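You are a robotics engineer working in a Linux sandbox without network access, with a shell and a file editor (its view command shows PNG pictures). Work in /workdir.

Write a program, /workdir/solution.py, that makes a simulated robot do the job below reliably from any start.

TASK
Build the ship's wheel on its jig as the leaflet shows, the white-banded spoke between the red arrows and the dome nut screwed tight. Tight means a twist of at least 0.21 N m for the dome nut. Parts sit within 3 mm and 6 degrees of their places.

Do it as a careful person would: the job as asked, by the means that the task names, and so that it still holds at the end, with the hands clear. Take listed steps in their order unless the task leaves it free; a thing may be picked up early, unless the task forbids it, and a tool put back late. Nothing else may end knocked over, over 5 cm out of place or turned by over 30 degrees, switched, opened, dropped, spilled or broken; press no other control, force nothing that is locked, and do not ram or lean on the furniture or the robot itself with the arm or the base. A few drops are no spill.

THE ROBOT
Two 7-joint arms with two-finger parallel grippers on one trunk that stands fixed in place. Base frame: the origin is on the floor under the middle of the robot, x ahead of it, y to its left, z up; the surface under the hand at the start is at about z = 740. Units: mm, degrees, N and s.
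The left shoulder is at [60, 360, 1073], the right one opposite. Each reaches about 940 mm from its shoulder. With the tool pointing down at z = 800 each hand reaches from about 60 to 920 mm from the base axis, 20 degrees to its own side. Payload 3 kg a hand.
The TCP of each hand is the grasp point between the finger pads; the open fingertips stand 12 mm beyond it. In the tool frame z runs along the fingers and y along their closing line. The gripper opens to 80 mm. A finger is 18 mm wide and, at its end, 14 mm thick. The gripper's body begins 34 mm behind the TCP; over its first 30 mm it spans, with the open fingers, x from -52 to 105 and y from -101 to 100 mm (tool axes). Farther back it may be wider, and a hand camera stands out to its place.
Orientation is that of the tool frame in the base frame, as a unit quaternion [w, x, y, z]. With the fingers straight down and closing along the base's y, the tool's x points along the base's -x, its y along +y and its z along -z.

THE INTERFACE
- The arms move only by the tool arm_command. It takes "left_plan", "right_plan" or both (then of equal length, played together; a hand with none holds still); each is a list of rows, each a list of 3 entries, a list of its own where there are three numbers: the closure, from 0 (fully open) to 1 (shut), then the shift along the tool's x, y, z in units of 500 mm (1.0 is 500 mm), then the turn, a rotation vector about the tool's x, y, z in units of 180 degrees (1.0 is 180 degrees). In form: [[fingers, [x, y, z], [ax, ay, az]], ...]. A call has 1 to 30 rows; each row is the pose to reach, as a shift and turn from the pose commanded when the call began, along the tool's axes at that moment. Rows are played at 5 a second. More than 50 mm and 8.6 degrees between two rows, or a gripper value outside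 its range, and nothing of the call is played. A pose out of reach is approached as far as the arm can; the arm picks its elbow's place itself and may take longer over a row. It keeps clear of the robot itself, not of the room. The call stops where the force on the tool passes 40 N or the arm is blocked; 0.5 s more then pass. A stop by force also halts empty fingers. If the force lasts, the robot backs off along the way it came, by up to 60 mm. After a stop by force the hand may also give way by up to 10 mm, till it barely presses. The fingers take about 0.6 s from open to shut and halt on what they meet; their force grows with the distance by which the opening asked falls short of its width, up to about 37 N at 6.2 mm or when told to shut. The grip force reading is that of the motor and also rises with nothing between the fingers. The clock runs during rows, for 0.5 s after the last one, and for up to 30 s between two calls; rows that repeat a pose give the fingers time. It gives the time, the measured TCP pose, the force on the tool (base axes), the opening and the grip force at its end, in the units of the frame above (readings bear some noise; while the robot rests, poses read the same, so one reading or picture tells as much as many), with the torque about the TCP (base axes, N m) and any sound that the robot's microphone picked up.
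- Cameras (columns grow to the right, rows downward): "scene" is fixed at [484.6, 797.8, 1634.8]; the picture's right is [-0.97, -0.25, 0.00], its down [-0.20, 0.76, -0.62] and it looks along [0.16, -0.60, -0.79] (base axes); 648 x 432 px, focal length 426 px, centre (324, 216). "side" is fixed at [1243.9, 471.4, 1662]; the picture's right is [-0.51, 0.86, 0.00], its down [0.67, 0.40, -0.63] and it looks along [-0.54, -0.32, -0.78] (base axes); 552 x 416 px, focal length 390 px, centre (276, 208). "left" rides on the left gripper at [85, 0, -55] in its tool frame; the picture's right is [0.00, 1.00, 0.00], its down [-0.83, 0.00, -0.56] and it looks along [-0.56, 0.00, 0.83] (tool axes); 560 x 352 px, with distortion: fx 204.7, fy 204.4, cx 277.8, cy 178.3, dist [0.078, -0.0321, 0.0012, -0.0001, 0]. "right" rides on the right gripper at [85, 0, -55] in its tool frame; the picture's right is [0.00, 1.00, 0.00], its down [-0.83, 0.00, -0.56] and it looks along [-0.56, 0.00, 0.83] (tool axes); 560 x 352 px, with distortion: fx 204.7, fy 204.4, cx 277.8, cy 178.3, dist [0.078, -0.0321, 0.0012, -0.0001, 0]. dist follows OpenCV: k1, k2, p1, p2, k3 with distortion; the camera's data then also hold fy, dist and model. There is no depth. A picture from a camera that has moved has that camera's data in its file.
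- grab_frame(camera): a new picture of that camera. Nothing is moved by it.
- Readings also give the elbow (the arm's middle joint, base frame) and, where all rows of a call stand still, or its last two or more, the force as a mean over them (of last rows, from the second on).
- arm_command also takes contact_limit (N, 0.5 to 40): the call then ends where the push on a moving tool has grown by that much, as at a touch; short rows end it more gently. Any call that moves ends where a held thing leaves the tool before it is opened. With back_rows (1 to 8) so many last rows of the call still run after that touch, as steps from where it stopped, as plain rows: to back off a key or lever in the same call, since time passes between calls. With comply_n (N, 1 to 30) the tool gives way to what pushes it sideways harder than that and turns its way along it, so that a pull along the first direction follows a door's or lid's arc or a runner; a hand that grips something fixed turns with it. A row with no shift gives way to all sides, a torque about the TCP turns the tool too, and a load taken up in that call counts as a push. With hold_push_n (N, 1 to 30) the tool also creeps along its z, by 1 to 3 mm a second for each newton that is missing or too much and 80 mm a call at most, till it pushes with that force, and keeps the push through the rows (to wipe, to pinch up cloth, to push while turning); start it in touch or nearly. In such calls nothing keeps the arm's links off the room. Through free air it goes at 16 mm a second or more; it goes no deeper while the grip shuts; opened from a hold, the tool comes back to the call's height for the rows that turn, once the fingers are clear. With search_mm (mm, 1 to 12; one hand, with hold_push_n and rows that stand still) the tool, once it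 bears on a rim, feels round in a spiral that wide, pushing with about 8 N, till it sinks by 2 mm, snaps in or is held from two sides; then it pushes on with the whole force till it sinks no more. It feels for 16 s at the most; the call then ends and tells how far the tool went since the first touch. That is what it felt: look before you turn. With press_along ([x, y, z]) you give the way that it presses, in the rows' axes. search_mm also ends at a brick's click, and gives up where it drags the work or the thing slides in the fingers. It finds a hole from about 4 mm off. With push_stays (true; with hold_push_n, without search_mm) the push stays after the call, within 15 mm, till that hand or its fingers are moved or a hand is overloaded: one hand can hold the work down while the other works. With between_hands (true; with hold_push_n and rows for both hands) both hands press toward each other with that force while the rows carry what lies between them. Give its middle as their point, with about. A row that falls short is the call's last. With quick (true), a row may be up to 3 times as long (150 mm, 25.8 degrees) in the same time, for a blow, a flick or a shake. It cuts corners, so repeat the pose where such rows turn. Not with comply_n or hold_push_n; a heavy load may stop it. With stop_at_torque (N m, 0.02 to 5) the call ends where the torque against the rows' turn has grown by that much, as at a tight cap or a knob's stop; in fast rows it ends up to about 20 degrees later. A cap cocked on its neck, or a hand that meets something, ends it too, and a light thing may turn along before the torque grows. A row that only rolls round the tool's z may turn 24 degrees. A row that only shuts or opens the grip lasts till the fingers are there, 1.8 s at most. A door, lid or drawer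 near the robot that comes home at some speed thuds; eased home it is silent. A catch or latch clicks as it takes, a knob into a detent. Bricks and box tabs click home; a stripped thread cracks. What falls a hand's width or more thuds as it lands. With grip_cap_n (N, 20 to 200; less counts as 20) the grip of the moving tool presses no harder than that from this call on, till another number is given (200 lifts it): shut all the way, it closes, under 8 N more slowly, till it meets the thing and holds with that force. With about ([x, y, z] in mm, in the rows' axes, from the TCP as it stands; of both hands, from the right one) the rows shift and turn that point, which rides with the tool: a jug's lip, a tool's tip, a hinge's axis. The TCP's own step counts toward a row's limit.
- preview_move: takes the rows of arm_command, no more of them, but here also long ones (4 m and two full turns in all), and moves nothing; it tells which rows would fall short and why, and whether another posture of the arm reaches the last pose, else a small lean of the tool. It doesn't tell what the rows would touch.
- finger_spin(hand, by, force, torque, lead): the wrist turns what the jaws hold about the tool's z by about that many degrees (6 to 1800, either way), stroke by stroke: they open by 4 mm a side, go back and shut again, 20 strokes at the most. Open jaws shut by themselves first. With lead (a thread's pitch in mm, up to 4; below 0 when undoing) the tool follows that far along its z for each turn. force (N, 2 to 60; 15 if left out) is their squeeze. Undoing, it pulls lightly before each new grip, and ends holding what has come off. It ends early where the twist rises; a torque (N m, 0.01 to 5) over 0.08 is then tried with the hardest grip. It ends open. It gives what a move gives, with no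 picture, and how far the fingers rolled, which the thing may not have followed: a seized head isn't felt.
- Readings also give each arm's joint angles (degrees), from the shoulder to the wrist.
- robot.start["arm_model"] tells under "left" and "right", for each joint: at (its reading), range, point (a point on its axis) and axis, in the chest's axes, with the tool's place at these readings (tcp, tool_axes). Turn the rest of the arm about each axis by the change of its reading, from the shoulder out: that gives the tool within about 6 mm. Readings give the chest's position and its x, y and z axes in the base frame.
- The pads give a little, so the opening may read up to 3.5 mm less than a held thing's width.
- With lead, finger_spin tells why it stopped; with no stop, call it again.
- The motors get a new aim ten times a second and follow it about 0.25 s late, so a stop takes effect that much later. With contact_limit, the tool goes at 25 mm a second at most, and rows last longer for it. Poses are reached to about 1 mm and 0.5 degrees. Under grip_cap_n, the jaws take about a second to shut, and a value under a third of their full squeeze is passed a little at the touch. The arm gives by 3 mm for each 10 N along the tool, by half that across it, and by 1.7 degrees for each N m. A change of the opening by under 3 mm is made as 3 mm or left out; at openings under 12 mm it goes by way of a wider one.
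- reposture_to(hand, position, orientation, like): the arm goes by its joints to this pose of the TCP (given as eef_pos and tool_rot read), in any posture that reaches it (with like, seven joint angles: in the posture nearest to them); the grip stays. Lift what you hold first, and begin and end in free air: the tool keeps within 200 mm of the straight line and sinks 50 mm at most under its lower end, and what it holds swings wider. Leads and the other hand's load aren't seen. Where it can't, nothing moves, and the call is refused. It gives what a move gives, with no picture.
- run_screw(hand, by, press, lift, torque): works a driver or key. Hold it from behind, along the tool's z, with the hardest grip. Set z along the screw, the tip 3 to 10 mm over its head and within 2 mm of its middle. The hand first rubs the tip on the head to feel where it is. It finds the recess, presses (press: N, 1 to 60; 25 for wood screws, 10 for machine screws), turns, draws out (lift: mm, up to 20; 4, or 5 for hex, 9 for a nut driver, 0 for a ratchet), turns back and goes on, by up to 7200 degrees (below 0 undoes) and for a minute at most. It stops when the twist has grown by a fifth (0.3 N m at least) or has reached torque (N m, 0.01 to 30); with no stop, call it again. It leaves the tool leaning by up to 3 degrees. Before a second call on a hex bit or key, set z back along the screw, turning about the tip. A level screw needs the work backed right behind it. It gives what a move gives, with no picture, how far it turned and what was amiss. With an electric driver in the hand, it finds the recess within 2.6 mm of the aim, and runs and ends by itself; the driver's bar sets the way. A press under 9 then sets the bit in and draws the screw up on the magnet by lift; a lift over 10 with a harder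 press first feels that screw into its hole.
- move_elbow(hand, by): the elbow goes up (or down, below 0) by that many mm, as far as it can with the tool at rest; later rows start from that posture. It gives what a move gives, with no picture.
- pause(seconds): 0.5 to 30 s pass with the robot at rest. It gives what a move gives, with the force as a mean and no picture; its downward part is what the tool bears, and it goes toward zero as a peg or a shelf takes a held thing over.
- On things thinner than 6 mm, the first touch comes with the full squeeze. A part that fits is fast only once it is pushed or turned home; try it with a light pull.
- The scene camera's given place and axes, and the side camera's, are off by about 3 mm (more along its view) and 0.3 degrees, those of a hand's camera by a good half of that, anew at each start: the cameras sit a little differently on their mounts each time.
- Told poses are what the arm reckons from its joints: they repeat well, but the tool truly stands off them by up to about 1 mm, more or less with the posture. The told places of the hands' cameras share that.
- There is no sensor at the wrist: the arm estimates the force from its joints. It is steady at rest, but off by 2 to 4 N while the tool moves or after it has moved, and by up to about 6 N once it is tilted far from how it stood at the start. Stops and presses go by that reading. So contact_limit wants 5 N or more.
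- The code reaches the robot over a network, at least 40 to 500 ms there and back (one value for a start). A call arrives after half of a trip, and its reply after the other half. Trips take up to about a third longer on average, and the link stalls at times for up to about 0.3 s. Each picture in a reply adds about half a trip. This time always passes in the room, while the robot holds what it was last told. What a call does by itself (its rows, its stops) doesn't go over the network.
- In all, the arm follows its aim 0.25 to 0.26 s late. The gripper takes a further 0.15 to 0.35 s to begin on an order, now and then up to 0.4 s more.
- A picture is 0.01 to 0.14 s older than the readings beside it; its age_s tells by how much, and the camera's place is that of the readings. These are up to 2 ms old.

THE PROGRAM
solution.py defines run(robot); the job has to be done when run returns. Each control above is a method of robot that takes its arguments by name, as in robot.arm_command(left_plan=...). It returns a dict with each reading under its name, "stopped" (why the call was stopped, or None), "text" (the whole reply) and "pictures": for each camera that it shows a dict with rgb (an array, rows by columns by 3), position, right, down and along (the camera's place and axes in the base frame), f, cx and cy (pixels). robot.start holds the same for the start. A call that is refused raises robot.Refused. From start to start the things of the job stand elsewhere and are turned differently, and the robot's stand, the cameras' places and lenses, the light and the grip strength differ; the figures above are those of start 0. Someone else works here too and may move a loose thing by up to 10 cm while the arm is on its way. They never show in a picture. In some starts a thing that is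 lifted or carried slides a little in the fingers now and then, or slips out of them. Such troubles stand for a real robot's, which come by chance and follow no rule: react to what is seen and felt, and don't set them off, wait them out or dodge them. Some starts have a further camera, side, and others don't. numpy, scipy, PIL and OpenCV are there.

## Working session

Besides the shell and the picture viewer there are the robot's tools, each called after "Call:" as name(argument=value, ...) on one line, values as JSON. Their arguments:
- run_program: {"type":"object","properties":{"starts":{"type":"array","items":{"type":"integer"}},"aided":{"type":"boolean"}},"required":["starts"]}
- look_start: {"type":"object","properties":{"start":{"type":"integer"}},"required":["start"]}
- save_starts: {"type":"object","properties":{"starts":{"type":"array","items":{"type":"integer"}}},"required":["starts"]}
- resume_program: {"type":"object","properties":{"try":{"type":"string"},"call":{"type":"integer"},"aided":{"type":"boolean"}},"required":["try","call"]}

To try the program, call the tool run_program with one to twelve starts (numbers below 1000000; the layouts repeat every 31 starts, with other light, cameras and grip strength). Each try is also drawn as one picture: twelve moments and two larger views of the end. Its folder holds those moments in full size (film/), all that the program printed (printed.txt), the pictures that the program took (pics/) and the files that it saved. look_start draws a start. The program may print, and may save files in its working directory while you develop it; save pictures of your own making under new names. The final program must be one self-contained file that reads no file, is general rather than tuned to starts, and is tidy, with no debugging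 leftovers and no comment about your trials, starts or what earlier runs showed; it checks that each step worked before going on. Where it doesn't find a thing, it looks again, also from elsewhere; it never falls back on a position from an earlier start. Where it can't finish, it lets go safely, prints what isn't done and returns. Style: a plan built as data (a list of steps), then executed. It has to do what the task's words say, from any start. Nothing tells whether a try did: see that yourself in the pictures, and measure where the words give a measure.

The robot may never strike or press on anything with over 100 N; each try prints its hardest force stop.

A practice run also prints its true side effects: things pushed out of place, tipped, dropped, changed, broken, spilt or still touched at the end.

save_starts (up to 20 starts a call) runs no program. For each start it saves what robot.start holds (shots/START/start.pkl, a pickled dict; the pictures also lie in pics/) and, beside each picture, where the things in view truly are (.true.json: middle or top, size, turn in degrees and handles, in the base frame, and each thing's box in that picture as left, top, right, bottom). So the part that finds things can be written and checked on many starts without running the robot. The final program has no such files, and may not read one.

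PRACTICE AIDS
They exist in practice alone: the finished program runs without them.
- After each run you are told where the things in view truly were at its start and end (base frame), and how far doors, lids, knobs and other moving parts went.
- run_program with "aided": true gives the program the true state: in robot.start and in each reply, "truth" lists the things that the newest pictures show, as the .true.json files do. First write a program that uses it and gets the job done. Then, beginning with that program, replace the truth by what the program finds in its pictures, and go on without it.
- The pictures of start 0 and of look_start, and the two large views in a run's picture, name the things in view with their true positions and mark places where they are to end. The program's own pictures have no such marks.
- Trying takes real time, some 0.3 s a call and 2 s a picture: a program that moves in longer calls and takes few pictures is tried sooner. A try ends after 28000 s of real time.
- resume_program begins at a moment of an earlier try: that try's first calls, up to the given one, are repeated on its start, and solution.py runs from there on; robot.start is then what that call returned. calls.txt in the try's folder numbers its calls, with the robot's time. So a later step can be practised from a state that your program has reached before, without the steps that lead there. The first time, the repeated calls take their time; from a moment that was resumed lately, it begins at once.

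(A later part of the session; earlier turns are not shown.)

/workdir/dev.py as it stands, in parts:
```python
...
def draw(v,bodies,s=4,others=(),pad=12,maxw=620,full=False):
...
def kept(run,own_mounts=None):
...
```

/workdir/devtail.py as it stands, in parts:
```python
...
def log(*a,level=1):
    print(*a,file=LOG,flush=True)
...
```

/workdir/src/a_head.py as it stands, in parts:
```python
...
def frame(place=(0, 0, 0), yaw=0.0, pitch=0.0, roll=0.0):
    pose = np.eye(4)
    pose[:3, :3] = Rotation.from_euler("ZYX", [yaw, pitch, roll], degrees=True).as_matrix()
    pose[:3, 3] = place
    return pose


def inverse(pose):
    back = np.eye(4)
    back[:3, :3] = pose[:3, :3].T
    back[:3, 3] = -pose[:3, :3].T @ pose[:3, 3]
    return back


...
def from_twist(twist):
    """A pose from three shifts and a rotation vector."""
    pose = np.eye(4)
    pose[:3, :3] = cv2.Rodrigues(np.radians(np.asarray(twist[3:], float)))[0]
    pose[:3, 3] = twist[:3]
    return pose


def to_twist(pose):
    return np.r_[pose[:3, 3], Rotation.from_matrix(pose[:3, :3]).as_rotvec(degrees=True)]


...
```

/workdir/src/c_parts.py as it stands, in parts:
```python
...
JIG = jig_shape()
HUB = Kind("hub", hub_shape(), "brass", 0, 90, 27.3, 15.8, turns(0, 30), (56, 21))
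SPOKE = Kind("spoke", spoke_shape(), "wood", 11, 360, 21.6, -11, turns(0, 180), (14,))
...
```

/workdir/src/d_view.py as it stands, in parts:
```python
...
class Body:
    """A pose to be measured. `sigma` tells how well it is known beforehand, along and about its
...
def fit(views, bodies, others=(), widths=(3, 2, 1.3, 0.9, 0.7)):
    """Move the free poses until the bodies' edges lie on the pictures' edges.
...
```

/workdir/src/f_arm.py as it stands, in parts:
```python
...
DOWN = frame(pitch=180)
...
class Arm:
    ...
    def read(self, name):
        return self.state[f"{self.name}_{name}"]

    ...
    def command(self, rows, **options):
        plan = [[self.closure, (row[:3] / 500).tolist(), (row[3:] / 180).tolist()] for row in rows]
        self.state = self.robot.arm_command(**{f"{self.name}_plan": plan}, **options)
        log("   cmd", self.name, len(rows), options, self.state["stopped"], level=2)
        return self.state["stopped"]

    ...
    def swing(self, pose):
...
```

```bash
cd /workdir && cat src/h_job.py devtail.py dev.py build.py; grep -v -E '^ *(cmd|swing|look)' runs/011_start2/log.txt | tail -45
```

```text
# ---------------------------------------------------------------------------------------------
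# The job

@dataclass(frozen=True)
class Step:
    kind: Kind
    angle: float = 0.0   # of its seat, anticlockwise from the red arrows
    banded: bool = False

    def __str__(self):
        name = "white-banded spoke" if self.banded else self.kind.name
        return f"{name} at {self.angle:g} degrees" if self.kind.stuff == "wood" else name


PLAN = [
    Step(HUB),
    Step(SPOKE, 0, banded=True),
    *(Step(SPOKE, angle) for angle in (90, 180, 270)),
    *(Step(SPOKE, angle) for angle in (45, 135, 225, 315)),
    *(Step(SEGMENT, angle) for angle in (22.5, 112.5, 202.5, 292.5)),
    *(Step(SEGMENT, angle) for angle in (67.5, 157.5, 247.5, 337.5)),
    Step(CAP),
    Step(NUT),
]

ATTEMPTS = 8
LOOK_HEIGHT = 65.0
SURVEY_HEIGHT = TABLE_HEIGHT + 220
CAP_HEIGHT = 16.5
TOUCH = 7.0

# Views over the table, as (x, y, turn) from the middle of the jig
SURVEY = {"left": [(-60, 400, -100), (-130, 310, 0), (70, 310, 0)],
          "right": [(70, -260, 0), (-130, -220, 0), (-80, -430, 100), (60, -450, 0)]}


class Job:
    def __init__(self, robot):
        self.robot = robot
        self.arms = [Arm(robot, "left"), Arm(robot, "right")]
        self.jig = None
        self.loose = []
        self.seated = {}
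        self.spots = None

    def things(self, but=None):
        return [thing for thing in (self.jig, *self.seated.values(), *self.loose) if thing is not but]

    def use(self, arm):
        """Only one arm is over the table at a time."""
        for other in self.arms:
            if other is not arm and np.linalg.norm((other.pose - other.home)[:3, 3]) > 20:
                other.travel(other.home)

    def view_from(self, arm, place, yaw):
        self.use(arm)
        arm.travel(arm.within_reach(frame(place, yaw) @ DOWN))
        return arm.look()

    # Getting to know the table

    def locate_jig(self):
        fixed = [View(self.robot.grab_frame(camera="scene")["pictures"]["scene"])]
        for arm, place in zip(self.arms * 2, ((450, 100), (450, -100), (450, 300), (450, -300))):
            view = self.view_from(arm, (*place, TABLE_HEIGHT + 280), 0)
            jig = find_jig([view], (200, -600), (1050, 700)) or find_jig([view] + fixed, (200, -600), (1050, 700))
            if jig:
                return frame((*jig.pose[:2, 3], TABLE_HEIGHT + JIG_THICKNESS), yaw_of(jig.pose))
        raise Trouble("the jig was not found")

    def calibrate(self, arm):
        """Four views round the jig tell how the hand's camera sits on its mount."""
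        views = [self.view_from(arm, (*self.jig.pose[:2, 3], TRAVEL_HEIGHT), arm.side * yaw)
                 for yaw in (45, -45, -135, -205)]
        arm.mount.sigma[:] = (2, 2, 2, 0.3, 0.3, 0.3)
        jig = Body(self.jig.pose, (3, 3, 0, 0, 0, 1), JIG)
        share = fit(views, [jig], widths=(4, 3, 2, 1.3, 0.9, 0.7))[0]
        arm.mount.sigma[:] = 0
        log("calibrated", arm.name, to_twist(jig.pose), arm.mount.twist, share)
        if share < 0.5:
            raise Trouble("the jig could not be measured")
        self.jig = Body(jig.pose, shape=JIG)
        return views

    def overview(self, arm):
        x, y = self.jig.pose[:2, 3]
        return [self.view_from(arm, (x + dx, y + dy, SURVEY_HEIGHT), yaw) for dx, dy, yaw in SURVEY[arm.name]]

    def survey(self):
        self.jig = Body(self.locate_jig(), shape=JIG)
        views = []
        for arm in self.arms:
            own = self.calibrate(arm) + self.overview(arm)
            arm.table = table_tint(own)
            for view in own:
                view.table = arm.table
            views += own
        self.take_stock(views, self.jig.pose[:2, 3] + (-270, -640), self.jig.pose[:2, 3] + (340, 540))
        corners = cv2.convexHull(np.float32([thing.pose[:2, 3] for thing in self.things()]))
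        self.spots = np.array([spot for spot in product(range(200, 1000, 20), range(-600, 600, 20))
                               if cv2.pointPolygonTest(corners, spot, False) > 0], float)

    def take_stock(self, views, low, high):
        """Replace what is known of the loose parts in an area by what the views show."""
        found = [Part(kind, pose) for kind, pose, _ in find_parts(views, KINDS, low, high, TABLE_HEIGHT)
                 if apart(pose, self.jig.pose) > JIG_RADIUS]
        for part in found:
            part.banded = part.kind is SPOKE and band_of(views, part.pose) > 0.5
        self.loose = found + [
            part for part in self.loose
            if not np.all((part.pose[:2, 3] > low + 60) & (part.pose[:2, 3] < high - 60))
            and all(overlap(part.kind, part.pose, new.kind, new.pose) < 0.3 for new in found)]
        log("stock", [(p.kind.name[:3] + "K" * p.banded, *p.pose[:2, 3].round().astype(int).tolist()) for p in self.loose])

    def search_round(self, arm, place):
        """Look anew at the table round a place."""
        views = []
        for dx, dy, yaw in ((-70, -70, 0), (-70, 70, 0), (0, 0, -100 * arm.side)):
            x = min(place[0] + dx, self.jig.pose[0, 3] + 110)
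            views.append(self.view_from(arm, (x, max(place[1] + dy, self.jig.pose[1, 3] - 500), SURVEY_HEIGHT), yaw))
        self.take_stock(views, place - 230, place + 230)

    # Seats

    def neighbours(self, step):
        """The seated parts that decide where this one has to go."""
        if step.kind is SEGMENT:
            return [part for turn in (-22.5, 22.5) for other, part in self.seated.items()
                    if other.kind is SPOKE and abs(wrap(other.angle - step.angle - turn)) < 1]
        return [part for other, part in self.seated.items() if other.kind is HUB and step.kind is SPOKE]

    def nominal_seat(self, step):
        if step.kind.stuff == "wood":
            return self.jig.pose @ on_rim(step.angle) @ frame((0, 0, step.kind.rest))
        return self.jig.pose @ frame((0, 0, {HUB: 0, CAP: CAP_HEIGHT, NUT: STUD_HEIGHT}[step.kind]))

    def seat(self, step):
        """The seat as the parts round it really lie."""
        seat, near = self.nominal_seat(step), self.neighbours(step)
        if step.kind is SPOKE and near:
            hub = near[0].pose
            slot = hub @ frame(yaw=wrap(yaw_of(seat) - yaw_of(hub), 45) * -1 + yaw_of(seat) - yaw_of(hub))
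            inner, outer = carry(slot, (31, 0, 0))[:2], carry(seat, (21, 0, 0))[:2]
            x, y = unit(outer - inner)
            return frame((*(outer - 21.3 * np.array((x, y))), seat[2, 3]), math.degrees(math.atan2(y, x)))
        if step.kind is SEGMENT and near:
            first, second = (part.pose[:2, 3] for part in near)
            x, y = second - first
            chord = frame((*(first + second) / 2, seat[2, 3]), math.degrees(math.atan2(-x, y)))
            return chord @ frame((RIM_RADIUS * (1 - math.cos(math.radians(22.5))), 0, 0))
        return seat

    def misfit(self, step, pose):
        """The twist from the step's seat to the pose, less the turns that make no difference."""
        twist = to_twist(inverse(self.nearest(step.kind, self.seat(step), pose)) @ pose)
        return twist

    def nearest(self, kind, seat, pose):
        turn = yaw_of(pose) - yaw_of(seat)
        return seat @ frame(yaw=turn - (wrap(turn, kind.period) if kind.period else 0))

    # Choosing

    def choose(self, step):
        """The loose part that suits this step best, with an eye on the steps to come."""
        steps = [other for other in PLAN[PLAN.index(step):] if (other.kind, other.banded) == (step.kind, step.banded)]
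        parts = [part for part in self.loose if (part.kind, part.banded) == (step.kind, step.banded)]
        if not parts:
            raise Trouble(f"no {step.kind.name} is in sight")
        steps = steps[:len(parts)]
        costs = [[min(direct_way(self.arms, part, self.seat(other), self.things(part) if other is step else []).cost, 80)
                  for part in parts] for other in steps]
        return parts[linear_sum_assignment(costs)[1][0]]

    def way_for(self, step, part, arms):
        things = self.things(part)
        way = direct_way(arms, part, self.seat(step), things)
        if way.cost > 70:
            way = relay_way(self.arms, ways_to_take(arms, part, things), part, self.seat(step), things, self.spots)
        if way.cost == math.inf:
            raise Trouble(f"there is no way to take the {part.kind.name}")
        log(" way", way.arm.name, round(way.cost), "final" if way.final else "relay", part.pose[:2, 3], "tilt", round(180 - tilt_of(way.grip)), way.arm.posture(part.pose @ way.grip).round(), way.arm.posture(way.goal @ way.grip).round())
        return way

    # Handling

    def inspect(self, part, way):
        """Measure the part and those beside it from just above."""
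        arm = way.arm
        self.use(arm)
        arm.travel(arm.within_reach(shifted(part.pose @ way.grip, (0, 0, LOOK_HEIGHT))))
        view = arm.look()
        pose, score = measure([view], part.kind, part.pose, (3, 3, 0.7, 0, 0, 4), self.things(part), (4, 3, 2, 1.3, 0.9, 0.7))
        log(" inspect", to_twist(inverse(part.pose) @ pose), round(score, 2))
        if score < 0.55:
            self.loose.remove(part)
            self.search_round(arm, part.pose[:2, 3])
            raise Trouble(f"the {part.kind.name} is no longer where it was")
        part.pose = square_up([view], pose) if part.kind is HUB else pose

    def pick(self, part, way):
        arm, tool = way.arm, part.pose @ way.grip
        above = shifted(tool, (0, 0, 32))
        if np.linalg.norm(to_twist(inverse(arm.pose) @ tool)[3:]) > 25:
            arm.travel(arm.within_reach(shifted(tool, (0, 0, LOOK_HEIGHT))))
        arm.closure = 1 - (part.kind.width + SPARE_OPENING) / FULL_OPENING
        arm.go(above)
        arm.settle(above)
        stopped = arm.follow([tool], stride=5, contact_limit=10)
        log(" down", stopped, to_twist(inverse(tool) @ arm.pose), arm.read("force"), arm.read("finger_gap"))
        if stopped:
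            raise Trouble(f"the fingers met something beside the {part.kind.name}")
        gap = arm.open_to(0)
        log(" gap", gap, arm.read("grip_force"), arm.read("force"))
        if not -4.5 < gap - part.kind.width < 4.5:
            raise Trouble(f"the fingers missed the {part.kind.name}")
        arm.held = inverse(way.grip)
        self.loose.remove(part)

    def bring(self, arm, part, goal):
        path = carrying_path(arm, part.kind, arm.held, goal, self.things())
        log(" path", len(path), round(path[0][2, 3]))
        arm.go(*path)
        log(" brought", np.round(arm.read("joint angles")), arm.read("finger_gap"))

    def sight(self, arm, step=None, others=()):
        """A picture at the jig, by which the arm's reckoning and the step's seat are corrected."""
        view = arm.look()
        view.told.sigma[:] = (0.7, 0.7, 0.7, 0.1, 0.1, 0.1)
        share = fit([view], [self.jig], [*self.seated.values(), *others], widths=(2, 1.3, 0.9, 0.7))[0]
        view.told.sigma[:] = 0
        arm.error = view.told.pose @ inverse(view.told.prior)
        log("  sight", round(share, 2), view.told.twist)
        for part in self.neighbours(step) if step else ():
            pose, score = measure([view], part.kind, part.pose, (0.4, 0.4, 0, 0, 0, 0.5),
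                                  [*self.things(part), *others], (1.3, 0.9, 0.7))
            log("   neighbour", part.kind.name, to_twist(inverse(part.pose) @ pose)[[0, 1, 5]], round(score, 2))
            if score > 0.5:
                part.pose = pose
        return view

    def measure_held(self, arm, part, step=None):
        view = self.sight(arm, step, [Part(part.kind, arm.pose @ arm.held)])
        pose, score = measure([view], part.kind, arm.pose @ arm.held, (2, 2, 2, 3, 3, 3), self.things(),
                              (4, 3, 2, 1.3, 0.9, 0.7))
        log("  held", to_twist(inverse(arm.pose @ arm.held) @ pose), round(score, 2))
        if score < 0.5:
            raise Trouble(f"the {part.kind.name} cannot be made out in the fingers")
        arm.held = inverse(arm.pose) @ pose

    def lower(self, arm, pose):
        """Lower the held part to the pose. Returns how far above it the part was stopped."""
        stopped = arm.follow([pose @ inverse(arm.held)], stride=2.5, contact_limit=TOUCH)
        log("  lower", stopped, to_twist(inverse(pose) @ arm.pose @ arm.held), arm.read("force"), arm.read("wrist_torque"))
        return (arm.pose @ arm.held - pose)[2, 3]

    def insert(self, step, part, way):
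        arm, kind = way.arm, part.kind
        self.bring(arm, part, shifted(way.goal, (0, 0, kind.stages[0] + 6)))
        for height in kind.stages:
            self.measure_held(arm, part, step)
            goal = self.nearest(kind, self.seat(step), arm.pose @ arm.held)
            arm.settle(shifted(goal, (0, 0, height)) @ inverse(arm.held))
            later = [h + 4 for h in kind.stages if h < height]
            short = self.lower(arm, shifted(goal, (0, 0, later[0] if later else 0 if kind is not NUT else -6)))
        self.measure_held(arm, part)
        log("  bottom", self.misfit(step, arm.pose @ arm.held))
        if kind is NUT:
            return
        if short > 2.5:
            raise Trouble(f"the {kind.name} does not go in")

    def release(self, arm, part):
        part.pose = arm.pose @ arm.held
        arm.open_to(part.kind.width + SPARE_OPENING)
        arm.held = None
        arm.go(arm.within_reach(shifted(arm.pose, (0, 0, LOOK_HEIGHT))))
        arm.open_to(FULL_OPENING)

    def confirm(self, step, part, arm):
        view = self.sight(arm, step, [part])
        part.pose, score = measure([view], part.kind, part.pose, (1.5, 1.5, 2, 2, 2, 2), self.things())
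        log(" confirm", self.misfit(step, part.pose), round(score, 2), "nominal", to_twist(inverse(self.nearest(part.kind, self.nominal_seat(step), part.pose)) @ part.pose))
        self.seated[step] = part

    def do(self, step):
        for _ in range(ATTEMPTS):
            log("STEP", step)
            try:
                part = self.choose(step)
                way = self.way_for(step, part, self.arms)
                self.inspect(part, way)
            except Trouble as trouble:
                log("TROUBLE", trouble)
                continue
            way = self.way_for(step, part, [way.arm])
            self.pick(part, way)
            if not way.final:
                self.bring(way.arm, part, shifted(way.goal, (0, 0, 12)))
                self.measure_held(way.arm, part)
                self.lower(way.arm, way.goal)
                self.release(way.arm, part)
                self.loose.append(part)
                continue
            self.insert(step, part, way)
            if step.kind is NUT:
                arm = way.arm
                for k in range(8):
                    arm.state = self.robot.finger_spin(hand=arm.name, by=360, force=20, torque=0.3, lead=1.5)
                    log("spin", arm.state["stopped"], [l for l in arm.state["text"].split("\n") if not l.startswith(("left_", "right_", "chest"))], arm.pose[:3, 3], arm.read("finger_gap"), arm.read("joint angles"), arm.read("force"))
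                    arm.look()
            self.release(way.arm, part)
            self.confirm(step, part, way.arm)
            return


def run(robot):
    job = Job(robot)
    try:
        job.survey()
        for step in PLAN:
            job.do(step)
    except Trouble as trouble:
        log("GIVE UP", trouble)
        print(trouble)
        return
    for arm in job.arms:
        arm.travel(arm.home)
import pickle, time
np.set_printoptions(precision=2,suppress=True,linewidth=200)
LOG=open('log.txt','w')
KEPT=[]
def log(*a,level=1):
    print(*a,file=LOG,flush=True)
def keep(arm,view):
    KEPT.append(dict(name=arm.name,tcp=arm.pose,gap=arm.read('finger_gap'),mount=arm.mount.pose,table=arm.table,t=arm.state['t']))
    log('   look',len(KEPT)-1,arm.name,'t',arm.state['t'],level=2)
    pickle.dump(KEPT,open('kept.pkl','wb'))
import glob,os,sys,time,json,pickle
os.environ.setdefault('OMP_NUM_THREADS','1');os.environ.setdefault('OPENBLAS_NUM_THREADS','1')
for _f in sorted(glob.glob('/workdir/src/*.py')): exec(compile(open(_f).read(),_f,'exec'))
import geo
from PIL import Image, ImageDraw
np.set_printoptions(precision=2,suppress=True,linewidth=200)
NOM=frame([85,0,-54.6]);NOM[:3,:3]=np.array([[0,1,0],[-.8273,0,-.5618],[-.5618,0,.8273]]).T
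def mk(p,mount=None,gap=80):
    v=View(geo.load(p),mount);v.name=p.split('/')[-1]
    if 'left' in p or 'right' in p: v.blockers=[Body(v.told.pose@inverse(NOM),shape=finger_shape(gap))]
    v.table=table_tint([v])
    return v
def draw(v,bodies,s=4,others=(),pad=12,maxw=620,full=False):
    P=[];G=[]
    for b in bodies:
        t=Trace(v,b,list(bodies)+list(others),3)
        if len(t.index): P.append(t.origin);G.append(t.match(.7)[1])
    if not P: return Image.fromarray(v.rgb.astype(np.uint8))
    P=np.concatenate(P);G=np.concatenate(G)
    if full: pad=999
    lo=np.maximum(P.min(0)-pad,0).astype(int);hi=np.minimum(P.max(0)+pad,v.size).astype(int)
    s=min(s,maxw/(hi-lo).max())
    im=Image.fromarray(np.clip(v.rgb*1.3,0,255).astype(np.uint8)).crop((*lo,*hi));im=im.resize((int(im.width*s),int(im.height*s)),Image.BICUBIC)
    d=ImageDraw.Draw(im)
    for p,g in zip((P-lo+.5)*s,G): d.point([p[0],p[1]],fill=(0,255,0) if g>.4 else (255,0,255))
    d.text((2,2),getattr(v,'name',''),fill=(255,255,0))
    return im
def truth(s):
    T={}
    for f in glob.glob(f'/workdir/shots/{s}/pics/*.true.json'):
        for t in json.load(open(f))['things']: T[(t['name'],tuple(t['centre']))]=t
    return list(T.values())
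def log(*a,level=1): pass
def kept(run,own_mounts=None):
    run=glob.glob(f'/workdir/runs/{run}*')[0]
    K=pickle.load(open(run+'/kept.pkl','rb'))
    files=sorted((f for f in glob.glob(run+'/pics/*.png') if '/000_' not in f and ('left' in f or 'right' in f)),key=lambda f:int(os.path.basename(f).split('_')[0]))
    class L:
        def __len__(s): return min(len(K),len(files))
        def __getitem__(s,i):
            k=K[i];p=geo.load(files[i]);p['position']=carry(k['tcp'],CAMERA_PLACE)
            v=View(p,own_mounts[k['name']] if own_mounts else Body(k['mount']),k['table']);v.blockers=[Body(k['tcp'],shape=finger_shape(k['gap']))]
            v.name=f"{i} {os.path.basename(files[i])}";v.k=k;v.file=files[i]
            return v
    return L()
"""python3 build.py [extra.py]: concatenates src/*.py (+ a development tail) into solution.py"""
import glob,sys
parts=[open(f).read().rstrip('\n') for f in sorted(glob.glob('/workdir/src/*.py'))]
parts+=[open(f).read().rstrip('\n') for f in sys.argv[1:]]
open('/workdir/solution.py','w').write('\n\n\n'.join(parts)+'\n')
 path 11 847
 brought [ 35.  46.   3.  84.  -3.  50. -22.] 27.1
  sight 0.9 [ 0.09  0.44  0.44  0.12 -0.   -0.01]
  held [-0.4  -0.33  0.28 -0.82  0.53 -0.42] 0.87
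   settle [ 0.45  0.41 -0.2  -0.24  0.05  0.25]
   settle [-0.84  0.35  0.53  0.27  0.09  0.24]
   settle [ 0.48 -0.75  0.1  -0.24  0.06 -0.26]
   settle [ 0.48  0.27 -0.4   0.03 -0.18  0.15]
  lower None [ 0.84  0.11  0.09  0.1  -0.27 -0.15] [-0.4, 0.0, -6.4] [0.02, 0.02, 0.05]
  sight 0.9 [-0.    0.65  0.1   0.16 -0.01 -0.01]
  held [-0.12  0.13  0.21  0.26 -0.1  -0.02] 0.87
   settle [-0.65  0.48 -0.43 -0.04  0.1  -0.34]
   settle [ 0.34 -0.42  0.46 -0.03  0.1   0.17]
   settle [ 0.44  0.56  0.36 -0.03  0.1   0.17]
   settle [-0.33 -0.38  0.27 -0.14  0.04 -0.4 ]
  lower None [ 0.36  0.16  1.34  0.2  -0.16 -0.17] [-0.2, -1.2, -4.4] [0.1, 0.02, -0.15]
  sight 0.86 [-0.01  0.37  0.21  0.12 -0.04  0.03]
  held [ 0.09  0.09 -0.03  0.28 -0.15 -0.  ] 0.86
  bottom [ 0.5   0.19  1.13  0.52 -0.34 -0.21]
  sight 0.9 [-0.01  0.48  0.03  0.09 -0.02 -0.02]
 confirm [ 0.49  0.05  0.29  0.21 -0.18  0.06] 0.87 nominal [ 0.49  0.05  0.29  0.21 -0.18  0.06]
STEP white-banded spoke at 0 degrees
 way left 3 final [586.81 411.79] tilt 0 [ -6.  32.   0. 129.   0.  19. -95.] [  23.   61.    0.   69.    0.   50. -157.]
 inspect [-0.16  0.12 -1.24  0.    0.   -0.06] 0.87
 way left 3 final [586.69 411.63] tilt 0 [ -6.  32.   0. 129.   0.  19. -96.] [  23.   61.    0.   69.    0.   50. -157.]
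   settle [ 0.37 -0.19 -0.16  0.   -0.16  0.  ]
   settle [-0.43  0.61  0.04  0.41  0.24 -0.08]
   settle [ 0.07 -0.39  0.14  0.   -0.16  0.  ]
   settle [-0.53  0.71  0.14  0.   -0.16  0.  ]
 down None [ 1.07 -0.18  0.04 -0.32  0.32 -0.08] [-0.8, -3.1, 2.1] 29.0
 gap 21.8 29.1 [-1.2, -2.9, 2.2]
 path 15 831
 brought [  10.   60.   18.   70.  -20.   53. -148.] 21.8
  sight 0.81 [-0.38  0.09  0.22 -0.02  0.07 -0.01]
   neighbour hub [-1.34 -0.52 -0.19] 0.56
  held [-0.95  0.61  0.39  0.98  1.01 -0.41] 0.72
   settle [-0.04 -0.35 -0.36 -0.1   0.    0.06]
   settle [ 0.03 -0.37  1.04  0.02 -0.11  0.06]
   settle [-0.85  0.54 -0.16  0.02 -0.11  0.06]
   settle [ 0.64  0.24  0.36  0.02 -0.11  0.06]
  lower stopped in row 4 (left hand): the force on the tool changed by as much as was asked; the commanded pose now lies on the row's line, as far along as the tool got [ 0.65 -0.25 10.96 -0.1  -0.   -0.06] [-4.5, -2.2, 0.4] [0.19, -0.44, -0.12]
  sight 0.8 [-0.28 -0.06  0.26 -0.09  0.07 -0.04]
  held [-0.01  0.12  0.16  0.01  0.86 -0.01] 0.74
  bottom [ 0.68 -0.24 11.1  -0.07  0.93 -0.05]
GIVE UP the spoke does not go in
```

```bash
cd /workdir && tail -30 runs/011_start2/log.txt; ls runs/011_start2 runs/011_start2/pics | head -60; tail -20 runs/011_start2/calls.txt; cat > d2.py <<'E'
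from dev import *
K=kept('011_start2')
print(len(K))
ims=[]
for i in (22,23):
    v=K[i]
    im=Image.fromarray(np.clip(v.rgb*1.2,0,255).astype(np.uint8)).crop((130,60,430,352)).resize((900,876),Image.BICUBIC)
    ims.append(im)
W=Image.new('RGB',(1800,876));W.paste(ims[0],(0,0));W.paste(ims[1],(900,0));W.save('v/a.png')
E
python3 d2.py
```

```text
   cmd left 2 {} None
   settle [ 0.07 -0.39  0.14  0.   -0.16  0.  ]
   cmd left 2 {} None
   settle [-0.53  0.71  0.14  0.   -0.16  0.  ]
   cmd left 8 {'contact_limit': 10} None
 down None [ 1.07 -0.18  0.04 -0.32  0.32 -0.08] [-0.8, -3.1, 2.1] 29.0
   cmd left 3 {} None
 gap 21.8 29.1 [-1.2, -2.9, 2.2]
 path 15 831
   cmd left 17 {} None
 brought [  10.   60.   18.   70.  -20.   53. -148.] 21.8
   look 22 left t 129.1
  sight 0.81 [-0.38  0.09  0.22 -0.02  0.07 -0.01]
   neighbour hub [-1.34 -0.52 -0.19] 0.56
  held [-0.95  0.61  0.39  0.98  1.01 -0.41] 0.72
   cmd left 2 {} None
   settle [-0.04 -0.35 -0.36 -0.1   0.    0.06]
   cmd left 2 {} None
   settle [ 0.03 -0.37  1.04  0.02 -0.11  0.06]
   cmd left 2 {} None
   settle [-0.85  0.54 -0.16  0.02 -0.11  0.06]
   cmd left 2 {} None
   settle [ 0.64  0.24  0.36  0.02 -0.11  0.06]
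   cmd left 7 {'contact_limit': 7.0} stopped in row 4 (left hand): the force on the tool changed by as much as was asked; the commanded pose now lies on the row's line, as far along as the tool got
  lower stopped in row 4 (left hand): the force on the tool changed by as much as was asked; the commanded pose now lies on the row's line, as far along as the tool got [ 0.65 -0.25 10.96 -0.1  -0.   -0.06] [-4.5, -2.2, 0.4] [0.19, -0.44, -0.12]
   look 23 left t 136.0
  sight 0.8 [-0.28 -0.06  0.26 -0.09  0.07 -0.04]
  held [-0.01  0.12  0.16  0.01  0.86 -0.01] 0.74
  bottom [ 0.68 -0.24 11.1  -0.07  0.93 -0.05]
GIVE UP the spoke does not go in
runs/011_start2:
calls.txt
film
film.png
kept.pkl
log.txt
pics
printed.txt
solution.py

runs/011_start2/pics:
000_left.json
000_left.png
000_right.json
000_right.png
000_scene.json
000_scene.png
000_side.json
000_side.png
001_scene.json
001_scene.png
004_left.json
004_left.png
007_left.json
007_left.png
009_left.json
009_left.png
012_left.json
012_left.png
014_left.json
014_left.png
017_left.json
017_left.png
019_left.json
019_left.png
022_left.json
022_left.png
026_right.json
026_right.png
028_right.json
028_right.png
031_right.json
031_right.png
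033_right.json
033_right.png
036_right.json
036_right.png
038_right.json
038_right.png
041_right.json
041_right.png
043_right.json
043_right.png
047_right.json
047_right.png
058_right.json
058_right.png
066_right.json
066_right.png
073_right.json
64 106.2 s arm_command
65 109.4 s reposture_to
66 112.4 s reposture_to
67 113.8 s arm_command
68 114.0 s grab_frame
69 116.0 s arm_command
70 117.1 s arm_command
71 118.3 s arm_command
72 119.5 s arm_command
73 120.7 s arm_command
74 123.1 s arm_command
75 124.9 s arm_command
76 129.1 s arm_command
77 129.4 s grab_frame
78 130.9 s arm_command
79 132.1 s arm_command
80 133.2 s arm_command
81 134.4 s arm_command
82 136.0 s arm_command
83 136.2 s grab_frame
24
```

View /workdir/v/a.png

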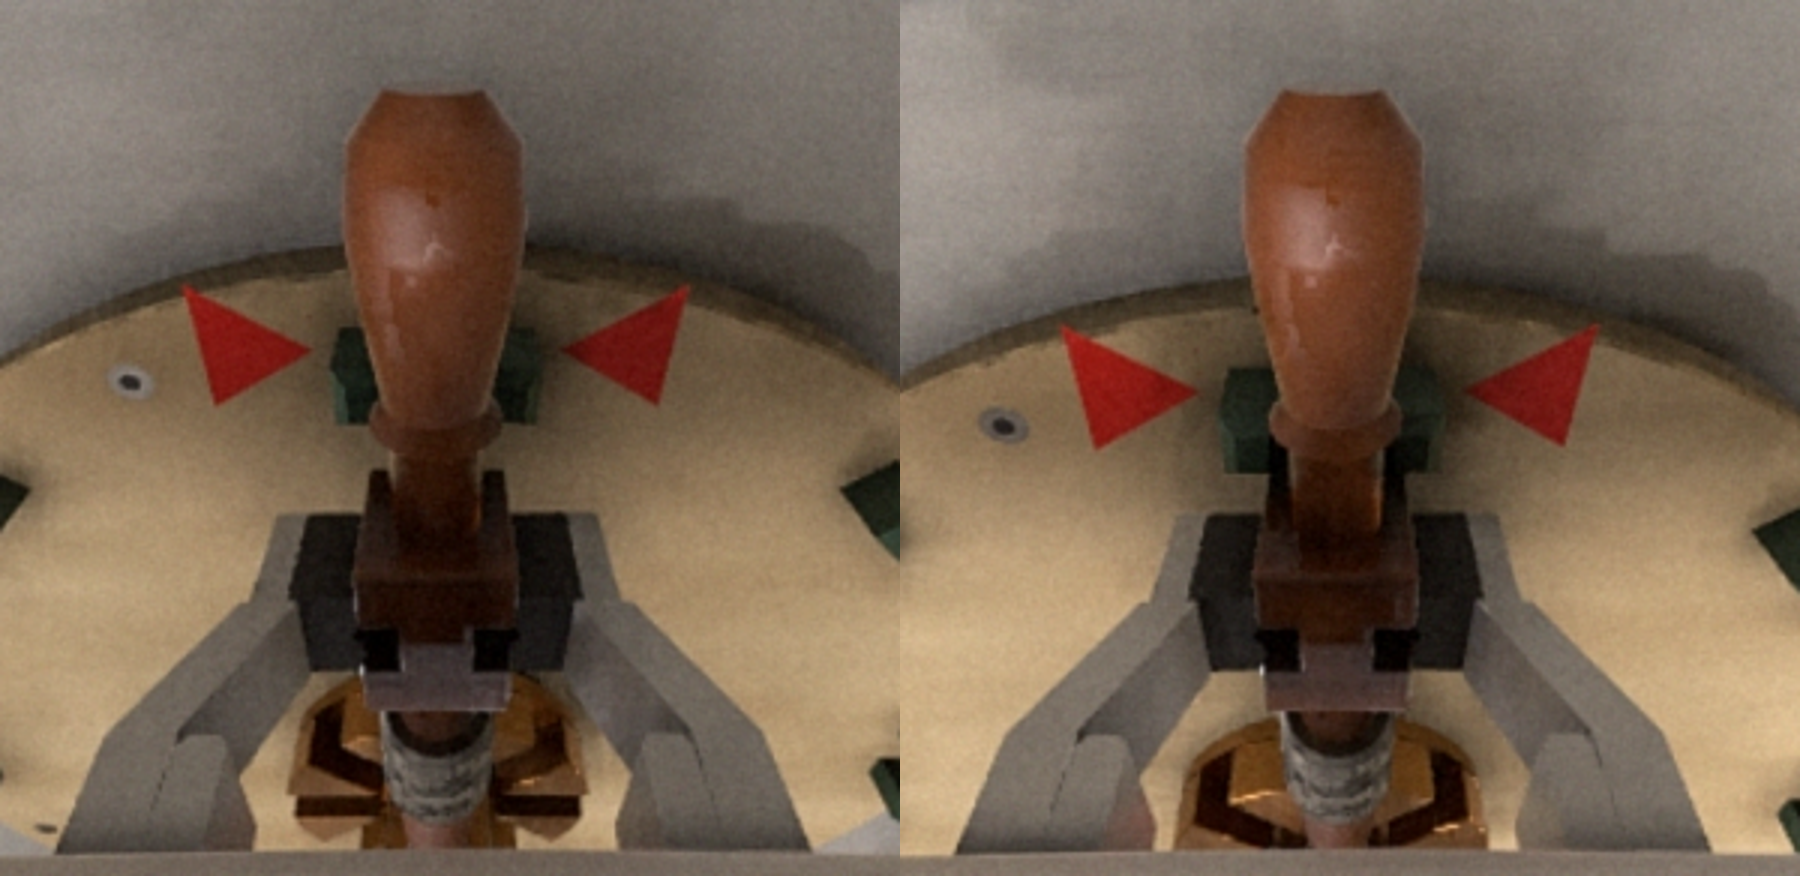

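```bash
cd /workdir && cat > t_small.py <<'E'
def run(robot):
    arm=Arm(robot,'left')
    P=frame((700,70,900),150)@DOWN
    arm.swing(P)
    cmd=P.copy()
    def mv(tw,n=2,**o):
        nonlocal cmd
        rows=[np.array(tw,float)]*n
        arm.command(rows,**o)
        cmd=cmd@from_twist(np.array(tw,float))
        log('mv',tw,n,o,'cmd',to_twist(inverse(P)@cmd),'meas-cmd',to_twist(inverse(cmd)@arm.pose),arm.read('force'),np.round(arm.read('joint angles'),1),arm.state['t'])
    log(to_twist(inverse(cmd)@arm.pose))
    for k in range(4): mv([0]*6)
    for k in range(6): mv([0.2,0,0,0,0,0])
    for k in range(6): mv([0,0.2,0,0,0,0])
    for k in range(4): mv([0,-0.4,0,0,0,0],6)
    for k in range(4): mv([0,0,3,0,0,0],4)
    for k in range(4): mv([0,0,-3,0,0,0],1)
    for k in range(4): mv([0,0,0,0,0,0.3],2)
    for k in range(3): mv([0,0,5,0,0,0],2,contact_limit=7)
    for k in range(3):
        arm.state=robot.pause(seconds=1)
        log('pause',to_twist(inverse(cmd)@arm.pose),arm.read('force'))
    log(arm.state['text'])
E
python3 build.py devtail.py t_small.py; python3 - <<'E'
import json,glob
print(open(glob.glob('/workdir/shots/2/pics/*scene*.true.json')[0]).read()[:900])
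E
```

```text
{"time_s": 0.0, "things": [{"name": "wheel hub", "centre": [757.0, -158.0, 758.0], "size": [84.0, 84.0, 36.0], "yaw": 10.0, "tilt": 0, "foot_top_z": [740.0, 776.0], "box": [373, 163, 409, 189]}, {"name": "wheel spoke", "centre": [681.0, 399.0, 751.0], "size": [177.0, 22.0, 22.0], "yaw": 85.0, "tilt": 0, "foot_top_z": [740.0, 762.0], "box": [142, 276, 240, 324]}, {"name": "rim segment", "centre": [459.0, -160.0, 750.0], "size": [30.0, 82.0, 20.0], "yaw": -9.0, "tilt": 0, "foot_top_z": [740.0, 760.0], "box": [481, 222, 517, 246]}, {"name": "wheel spoke", "centre": [543.0, 386.0, 751.0], "size": [177.0, 22.0, 22.0], "yaw": -90.0, "tilt": 0, "foot_top_z": [740.0, 762.0], "box": [193, 312, 291, 374]}, {"name": "rim segment", "centre": [441.0, -267.0, 750.0], "size": [30.0, 82.0, 20.0], "yaw": -11.0, "tilt": 0, "foot_top_z": [740.0, 760.0], "box": [521, 210, 537, 230]}, {"name": "king spoke", 
```

Call:
run_program(starts=[2])

```text
start 2: the program ran to its end; ended at 57 s after 39 calls; force stops 0; side effects: none; picture: runs/012_start2/film.png
truly, at the start (base frame, mm): wheel hub middle [757.0, -158.0, 758.0], turned 10.0 degrees; wheel spoke middle [681.0, 399.0, 751.0], turned 85.0 degrees; rim segment middle [459.0, -160.0, 750.0], turned -9.0 degrees; wheel spoke middle [543.0, 386.0, 751.0], turned -90.0 degrees; rim segment middle [441.0, -267.0, 750.0], turned -11.0 degrees; king spoke middle [587.0, 396.0, 751.0], turned 90.0 degrees; rim segment middle [529.0, -159.0, 750.0], turned 2.0 degrees; wheel spoke middle [857.0, 340.0, 751.0], turned 125.0 degrees; rim segment middle [504.0, -316.0, 750.0], turned 11.0 degrees; wheel spoke middle [446.0, 287.0, 751.0], turned -84.0 degrees; rim segment middle [588.0, -171.0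, 750.0], turned -2.0 degrees; wheel spoke middle [634.0, 386.0, 751.0], turned -90.0 degrees; rim segment middle [589.0, -343.0, 750.0], turned 5.0 degrees; wheel spoke middle [741.0, 377.0, 751.0], turned -88.0 degrees; rim segment middle [656.0, -204.0, 750.0], turned 20.0 degrees; wheel spoke middle [498.0, 414.0, 751.0], turned 90.0 degrees
truly, at the end (base frame, mm): wheel hub middle [757.0, -158.0, 758.0], turned 10.0 degrees; wheel spoke middle [681.0, 399.0, 751.0], turned 85.0 degrees; rim segment middle [459.0, -160.0, 750.0], turned -9.0 degrees; wheel spoke middle [543.0, 386.0, 751.0], turned -90.0 degrees; rim segment middle [441.0, -267.0, 750.0], turned -11.0 degrees; king spoke middle [587.0, 396.0, 751.0], turned 90.0 degrees; rim segment middle [529.0, -159.0, 750.0], turned 2.0 degrees; wheel spoke middle [857.0, 340.0, 751.0], turned 125.0 degrees; rim segment middle [504.0, -316.0, 750.0], turned 11.0 degrees; wheel spoke middle [446.0, 287.0, 751.0], turned -84.0 degrees; rim segment middle [588.0, -171.0, 750.0], turned -2.0 degrees; wheel spoke middle [634.0, 386.0, 751.0], turned -90.0 degrees; rim segment middle [589.0, -343.0, 750.0], turned 5.0 degrees; wheel spoke middle [741.0, 377.0, 751.0], turned -88.0 degrees; rim segment middle [656.0, -204.0, 750.0], turned 20.0 degrees; wheel spoke middle [498.0, 414.0, 751.0], turned 90.0 degrees
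```

```bash
cd /workdir && grep -v '^   cmd' runs/012_start2/log.txt | cut -c1-230
```

```text
   swing left 6.1 [-0.51 -0.28  0.3  -0.14 -0.08  0.13] [  24.   38.    0.   89.    0.   53. -186.] [  22.   38.    3.   89.   -2.   53. -184.] 
[-0.51 -0.28  0.3  -0.14 -0.08  0.13]
mv [0, 0, 0, 0, 0, 0] 2 {} cmd [0. 0. 0. 0. 0. 0.] meas-cmd [-0.32 -0.16  0.1  -0.14 -0.08  0.02] [-2.2, -1.1, -1.6] [  21.7   37.7    3.2   89.3   -2.4   53.1 -184.4] 7.3
mv [0, 0, 0, 0, 0, 0] 2 {} cmd [0. 0. 0. 0. 0. 0.] meas-cmd [-0.32 -0.16  0.1  -0.14 -0.08  0.02] [-2.2, -1.2, -1.6] [  21.7   37.7    3.2   89.4   -2.4   53.1 -184.4] 8.5
mv [0, 0, 0, 0, 0, 0] 2 {} cmd [0. 0. 0. 0. 0. 0.] meas-cmd [-0.32 -0.16  0.1  -0.14 -0.08  0.02] [-2.2, -1.1, -1.6] [  21.7   37.7    3.2   89.4   -2.4   53.1 -184.4] 9.7
mv [0, 0, 0, 0, 0, 0] 2 {} cmd [0. 0. 0. 0. 0. 0.] meas-cmd [-0.32 -0.16  0.1  -0.14 -0.08  0.02] [-2.1, -1.2, -1.5] [  21.7   37.7    3.2   89.4   -2.3   53.1 -184.4] 10.9
mv [0.2, 0, 0, 0, 0, 0] 2 {} cmd [ 0.2 -0.   0.   0.   0.   0. ] meas-cmd [-0.61 -0.11  0.1  -0.14 -0.08  0.02] [-2.2, -1.1, -1.5] [  21.7   37.7    3.2   89.4   -2.4   53.1 -184.4] 12.1
mv [0.2, 0, 0, 0, 0, 0] 2 {} cmd [ 0.4 -0.   0.   0.   0.   0. ] meas-cmd [ 0.41 -0.    0.3  -0.14 -0.08  0.02] [-2.3, -1.3, -0.3] [  21.7   37.9    3.2   89.    -2.4   53.2 -184.3] 13.3
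mv [0.2, 0, 0, 0, 0, 0] 2 {} cmd [ 0.6 -0.   0.   0.   0.   0. ] meas-cmd [ 0.16 -0.09  0.2  -0.14 -0.08  0.02] [-2.3, -1.3, -0.3] [  21.7   37.9    3.2   89.1   -2.4   53.2 -184.3] 14.4
mv [0.2, 0, 0, 0, 0, 0] 2 {} cmd [ 0.8 -0.   0.   0.   0.   0. ] meas-cmd [-0.04 -0.09  0.3  -0.14 -0.08  0.02] [-2.3, -1.3, -0.4] [  21.7   37.9    3.2   89.1   -2.4   53.2 -184.3] 15.6
mv [0.2, 0, 0, 0, 0, 0] 2 {} cmd [ 1. -0.  0.  0.  0.  0.] meas-cmd [-0.24 -0.09  0.3  -0.14 -0.08  0.02] [-2.3, -1.3, -0.3] [  21.7   37.9    3.2   89.1   -2.4   53.2 -184.3] 16.8
mv [0.2, 0, 0, 0, 0, 0] 2 {} cmd [ 1.2 -0.   0.   0.   0.   0. ] meas-cmd [-0.39 -0.    0.3  -0.14 -0.08  0.02] [-2.3, -1.4, -0.4] [  21.7   37.9    3.2   89.1   -2.4   53.2 -184.3] 18.0
mv [0, 0.2, 0, 0, 0, 0] 2 {} cmd [1.2 0.2 0.  0.  0.  0. ] meas-cmd [-0.44 -0.29  0.3  -0.14 -0.08  0.02] [-2.3, -1.4, -0.3] [  21.7   37.9    3.2   89.1   -2.4   53.2 -184.3] 19.2
mv [0, 0.2, 0, 0, 0, 0] 2 {} cmd [1.2 0.4 0.  0.  0.  0. ] meas-cmd [-0.44 -0.49  0.3  -0.14 -0.08  0.02] [-2.4, -1.3, -0.2] [  21.7   37.9    3.2   89.1   -2.4   53.2 -184.3] 20.4
mv [0, 0.2, 0, 0, 0, 0] 2 {} cmd [1.2 0.6 0.  0.  0.  0. ] meas-cmd [-0.39 -0.6   0.3  -0.14 -0.08  0.02] [-2.2, -1.3, -0.3] [  21.7   37.9    3.2   89.1   -2.4   53.2 -184.3] 21.6
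mv [0, 0.2, 0, 0, 0, 0] 2 {} cmd [1.2 0.8 0.  0.  0.  0. ] meas-cmd [ 0.26  0.32  0.   -0.14 -0.08  0.02] [-2.5, -0.2, 0.1] [  21.8   38.     3.3   88.8   -2.4   53.3 -184.2] 22.8
mv [0, 0.2, 0, 0, 0, 0] 2 {} cmd [1.2 1.  0.  0.  0.  0. ] meas-cmd [ 0.26  0.12  0.   -0.14 -0.08  0.02] [-2.4, -0.2, 0.0] [  21.8   38.     3.3   88.8   -2.4   53.3 -184.2] 24.0
mv [0, 0.2, 0, 0, 0, 0] 2 {} cmd [1.2 1.2 0.  0.  0.  0. ] meas-cmd [ 0.26 -0.08  0.   -0.14 -0.08  0.02] [-2.5, -0.3, 0.0] [  21.8   38.     3.3   88.8   -2.4   53.3 -184.2] 25.2
mv [0, -0.4, 0, 0, 0, 0] 6 {} cmd [1.2 0.8 0.  0.  0.  0. ] meas-cmd [ 0.26  0.32  0.   -0.14 -0.08  0.02] [-2.5, -0.3, 0.1] [  21.8   38.     3.3   88.8   -2.4   53.3 -184.2] 27.1
mv [0, -0.4, 0, 0, 0, 0] 6 {} cmd [1.2 0.4 0.  0.  0.  0. ] meas-cmd [ 0.24 -0.31 -0.1  -0.14 -0.08  0.02] [-1.5, -0.8, -0.9] [  21.7   38.1    3.3   88.8   -2.4   53.3 -184.3] 29.1
mv [0, -0.4, 0, 0, 0, 0] 6 {} cmd [ 1.2 -0.   0.   0.   0.   0. ] meas-cmd [ 0.24  0.09 -0.1  -0.14 -0.08  0.02] [-1.5, -0.8, -1.0] [  21.7   38.1    3.3   88.8   -2.4   53.3 -184.3] 31.1
mv [0, -0.4, 0, 0, 0, 0] 6 {} cmd [ 1.2 -0.4  0.   0.   0.   0. ] meas-cmd [ 0.24  0.49 -0.1  -0.14 -0.08  0.02] [-1.6, -0.9, -0.9] [  21.7   38.1    3.3   88.8   -2.4   53.3 -184.3] 33.1
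mv [0, 0, 3, 0, 0, 0] 4 {} cmd [ 1.2 -0.4  3.   0.   0.   0. ] meas-cmd [-0.08  0.33 -0.3  -0.14 -0.08  0.02] [-3.1, -0.6, -0.3] [  21.7   38.2    3.3   88.9   -2.4   53.  -184.3] 34.7
mv [0, 0, 3, 0, 0, 0] 4 {} cmd [ 1.2 -0.4  6.   0.   0.   0. ] meas-cmd [ 0.23  0.27 -0.4  -0.14 -0.08  0.02] [-2.3, -1.9, -0.5] [  21.7   38.5    3.3   89.    -2.5   52.7 -184.3] 36.3
mv [0, 0, 3, 0, 0, 0] 4 {} cmd [ 1.2 -0.4  9.   0.   0.   0. ] meas-cmd [ 0.05  0.37 -0.4  -0.14 -0.08  0.02] [-2.8, -1.5, -0.1] [  21.6   38.7    3.3   89.    -2.5   52.4 -184.3] 37.9
mv [0, 0, 3, 0, 0, 0] 4 {} cmd [ 1.2 -0.4 12.   0.   0.   0. ] meas-cmd [ 0.1   0.46 -0.1  -0.14 -0.08  0.02] [-2.1, -1.8, -0.2] [  21.6   39.     3.4   89.1   -2.6   52.1 -184.2] 39.5
mv [0, 0, -3, 0, 0, 0] 1 {} cmd [ 1.2 -0.4  9.   0.   0.   0. ] meas-cmd [ 0.18  0.18 -0.1  -0.14 -0.08  0.02] [-1.2, -0.8, -1.1] [  21.6   38.7    3.4   89.    -2.6   52.4 -184.2] 40.5
mv [0, 0, -3, 0, 0, 0] 1 {} cmd [ 1.2 -0.4  6.   0.   0.   0. ] meas-cmd [ 0.09  0.23 -0.1  -0.14 -0.08  0.02] [-1.3, 0.3, -1.9] [  21.5   38.5    3.4   89.    -2.6   52.7 -184.2] 41.5
mv [0, 0, -3, 0, 0, 0] 1 {} cmd [ 1.2 -0.4  3.   0.   0.   0. ] meas-cmd [ 0.    0.28 -0.2  -0.14 -0.08  0.02] [0.0, 0.0, -1.1] [  21.5   38.2    3.5   88.9   -2.6   53.  -184.2] 42.5
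mv [0, 0, -3, 0, 0, 0] 1 {} cmd [ 1.2 -0.4  0.   0.   0.   0. ] meas-cmd [ 0.09  0.23 -0.1  -0.14 -0.08  0.02] [-2.5, 1.5, -1.1] [  21.5   38.     3.5   88.9   -2.6   53.3 -184.2] 43.5
mv [0, 0, 0, 0, 0, 0.3] 2 {} cmd [ 1.2 -0.4  0.   0.   0.   0.3] meas-cmd [ 0.    0.28  0.   -0.14 -0.08 -0.28] [-2.6, 1.5, -1.1] [  21.5   38.     3.5   88.9   -2.6   53.3 -184.2] 44.6
mv [0, 0, 0, 0, 0, 0.3] 2 {} cmd [ 1.2 -0.4  0.   0.   0.   0.6] meas-cmd [ 0.01  0.28 -0.1  -0.14 -0.08 -0.11] [-2.9, 1.6, -1.9] [  21.4   38.     3.6   88.9   -2.7   53.3 -184.7] 45.8
mv [0, 0, 0, 0, 0, 0.3] 2 {} cmd [ 1.2 -0.4  0.   0.   0.   0.9] meas-cmd [ 0.09  0.23  0.   -0.14 -0.08  0.06] [-2.7, 0.9, -1.8] [  21.3   38.     3.7   88.9   -2.8   53.3 -185.1] 47.0
mv [0, 0, 0, 0, 0, 0.3] 2 {} cmd [ 1.2 -0.4  0.   0.   0.   1.2] meas-cmd [ 0.01  0.28  0.   -0.14 -0.08 -0.24] [-2.8, 0.9, -1.8] [  21.3   38.     3.7   88.9   -2.8   53.3 -185.1] 48.2
mv [0, 0, 5, 0, 0, 0] 2 {'contact_limit': 7} cmd [ 1.2 -0.4  5.   0.   0.   1.2] meas-cmd [ 0.2   0.4  -0.3  -0.14 -0.08 -0.24] [-1.0, -1.8, 0.8] [  21.3   38.4    3.8   88.9   -2.8   52.8 -185.1] 49.4
mv [0, 0, 5, 0, 0, 0] 2 {'contact_limit': 7} cmd [ 1.2 -0.4 10.   0.   0.   1.2] meas-cmd [ 0.27  0.13 -0.5  -0.14 -0.08 -0.24] [-2.8, -1.7, -0.2] [  21.2   38.9    3.8   89.    -2.9   52.3 -185. ] 50.6
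mv [0, 0, 5, 0, 0, 0] 2 {'contact_limit': 7} cmd [ 1.2 -0.4 15.   0.   0.   1.2] meas-cmd [ 0.15  0.32 -0.4  -0.14 -0.08 -0.24] [-2.4, -0.6, -1.7] [  21.2   39.3    3.8   89.    -3.    51.8 -185. ] 51.8
pause [ 0.2   0.4  -0.4  -0.14 -0.08 -0.24] [-2.5, -0.7, -1.6]
pause [ 0.2   0.4  -0.4  -0.14 -0.08 -0.24] [-2.4, -0.7, -1.6]
pause [ 0.2   0.4  -0.4  -0.14 -0.08 -0.24] [-2.5, -0.7, -1.6]
t: 57.1
left_eef_pos: [701.2, 69.3, 885.4]
left_tool_rot: [0.001, 0.964, -0.267, -0.001]
left_force: [-2.5, -0.7, -1.6]
left_mean force: [-2.48, -0.68, -1.62]
left_wrist_torque: [0.12, -0.24, -0.17]
left_finger_gap: 80.1
left_grip_force: 0.1
left_joint angles: [21.2, 39.3, 3.8, 89.0, -3.0, 51.8, -185.0]
left_elbow: [304.1, 259.0, 1265.1]
right_eef_pos: [387.9, -394.6, 1077.8]
right_tool_rot: [0.0, 0.0, 1.0, 0.0]
right_force: [-0.2, -0.7, -1.5]
right_mean force: [-0.15, -0.66, -1.46]
right_wrist_torque: [0.05, 0.02, 0.01]
right_finger_gap: 80.1
right_grip_force: 0.0
right_joint angles: [-6.3, -40.5, 0.2, 154.7, 0.2, 65.8, -6.2]
right_elbow: [-82.1, -343.9, 1366.9]
chest position: [-0.1, 0.1, 1072.9]
chest axes: [[1.0, 0.0, 0.0], [0.0, 1.0, 0.0], [0.0, 0.0, 1.0]]
```

```bash
cd /workdir && cat > d2.py <<'E'
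from dev import *
K=kept('011_start2')
jig=Body(frame((635.03,70.35,752),-0.01),shape=JIG)
hub=Body(jig.pose,shape=HUB.shape)
ims=[]
for i in (20,22,23):
    v=K[i]
    v.told.sigma[:]=(.7,.7,.7,.1,.1,.1)
    others=[hub]
    if i>20:
        tcp=v.k['tcp']
        sp=Body(tcp@inverse(DOWN)@frame((0,0,-4),180 if tcp[0,0]<0 else 0),(2,2,2,3,3,3),SPOKE.shape)
        print(to_twist(sp.pose))
        others.append(sp)
    print(fit([v],[jig],others,(2,1.3,.9,.7)),v.told.twist);v.told.sigma[:]=0
    B=[jig,hub]
    if i>20:
        print(fit([v],[sp],[jig,hub],(4,3,2,1.3,.9,.7)),sp.twist,to_twist(inverse(jig.pose)@sp.pose))
        B.append(sp)
    im=draw(v,B,s=3,maxw=1700,full=True)
    ims.append(im.crop((400,100,1300,1056)))
W=Image.new('RGB',(1800,956));W.paste(ims[0],(0,0));W.paste(ims[2],(900,0));W.save('v/a.png')
E
python3 d2.py; ls runs/011_start2/film
```

```text
[np.float64(0.900213321331587)] [ 0.01  0.47  0.03  0.09 -0.02 -0.02]
[ 754.19   69.69  783.2    -0.18   -0.18 -179.89]
[np.float64(0.7960805816765228)] [-0.36  0.08  0.23 -0.02  0.06 -0.01]
[np.float64(0.647078349290881)] [ 1.28 -0.38  0.3   0.13 -2.75  0.16] [ 117.88   -0.26   31.5    -4.48   -0.39 -179.66]
[ 756.17   69.13  773.7     1.61   -1.61 -179.41]
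[np.float64(0.7914104672707285)] [-0.27 -0.06  0.25 -0.09  0.07 -0.03]
[np.float64(0.5931943967845995)] [ 0.18 -0.36  0.04  0.77  0.85 -0.28] [ 120.96   -0.85   21.73    2.95   -2.81 -179.65]
00_0s.png
01_6s.png
02_20s.png
03_33s.png
04_49s.png
05_66s.png
06_72s.png
07_84s.png
08_96s.png
09_109s.png
10_123s.png
11_137s.png
```

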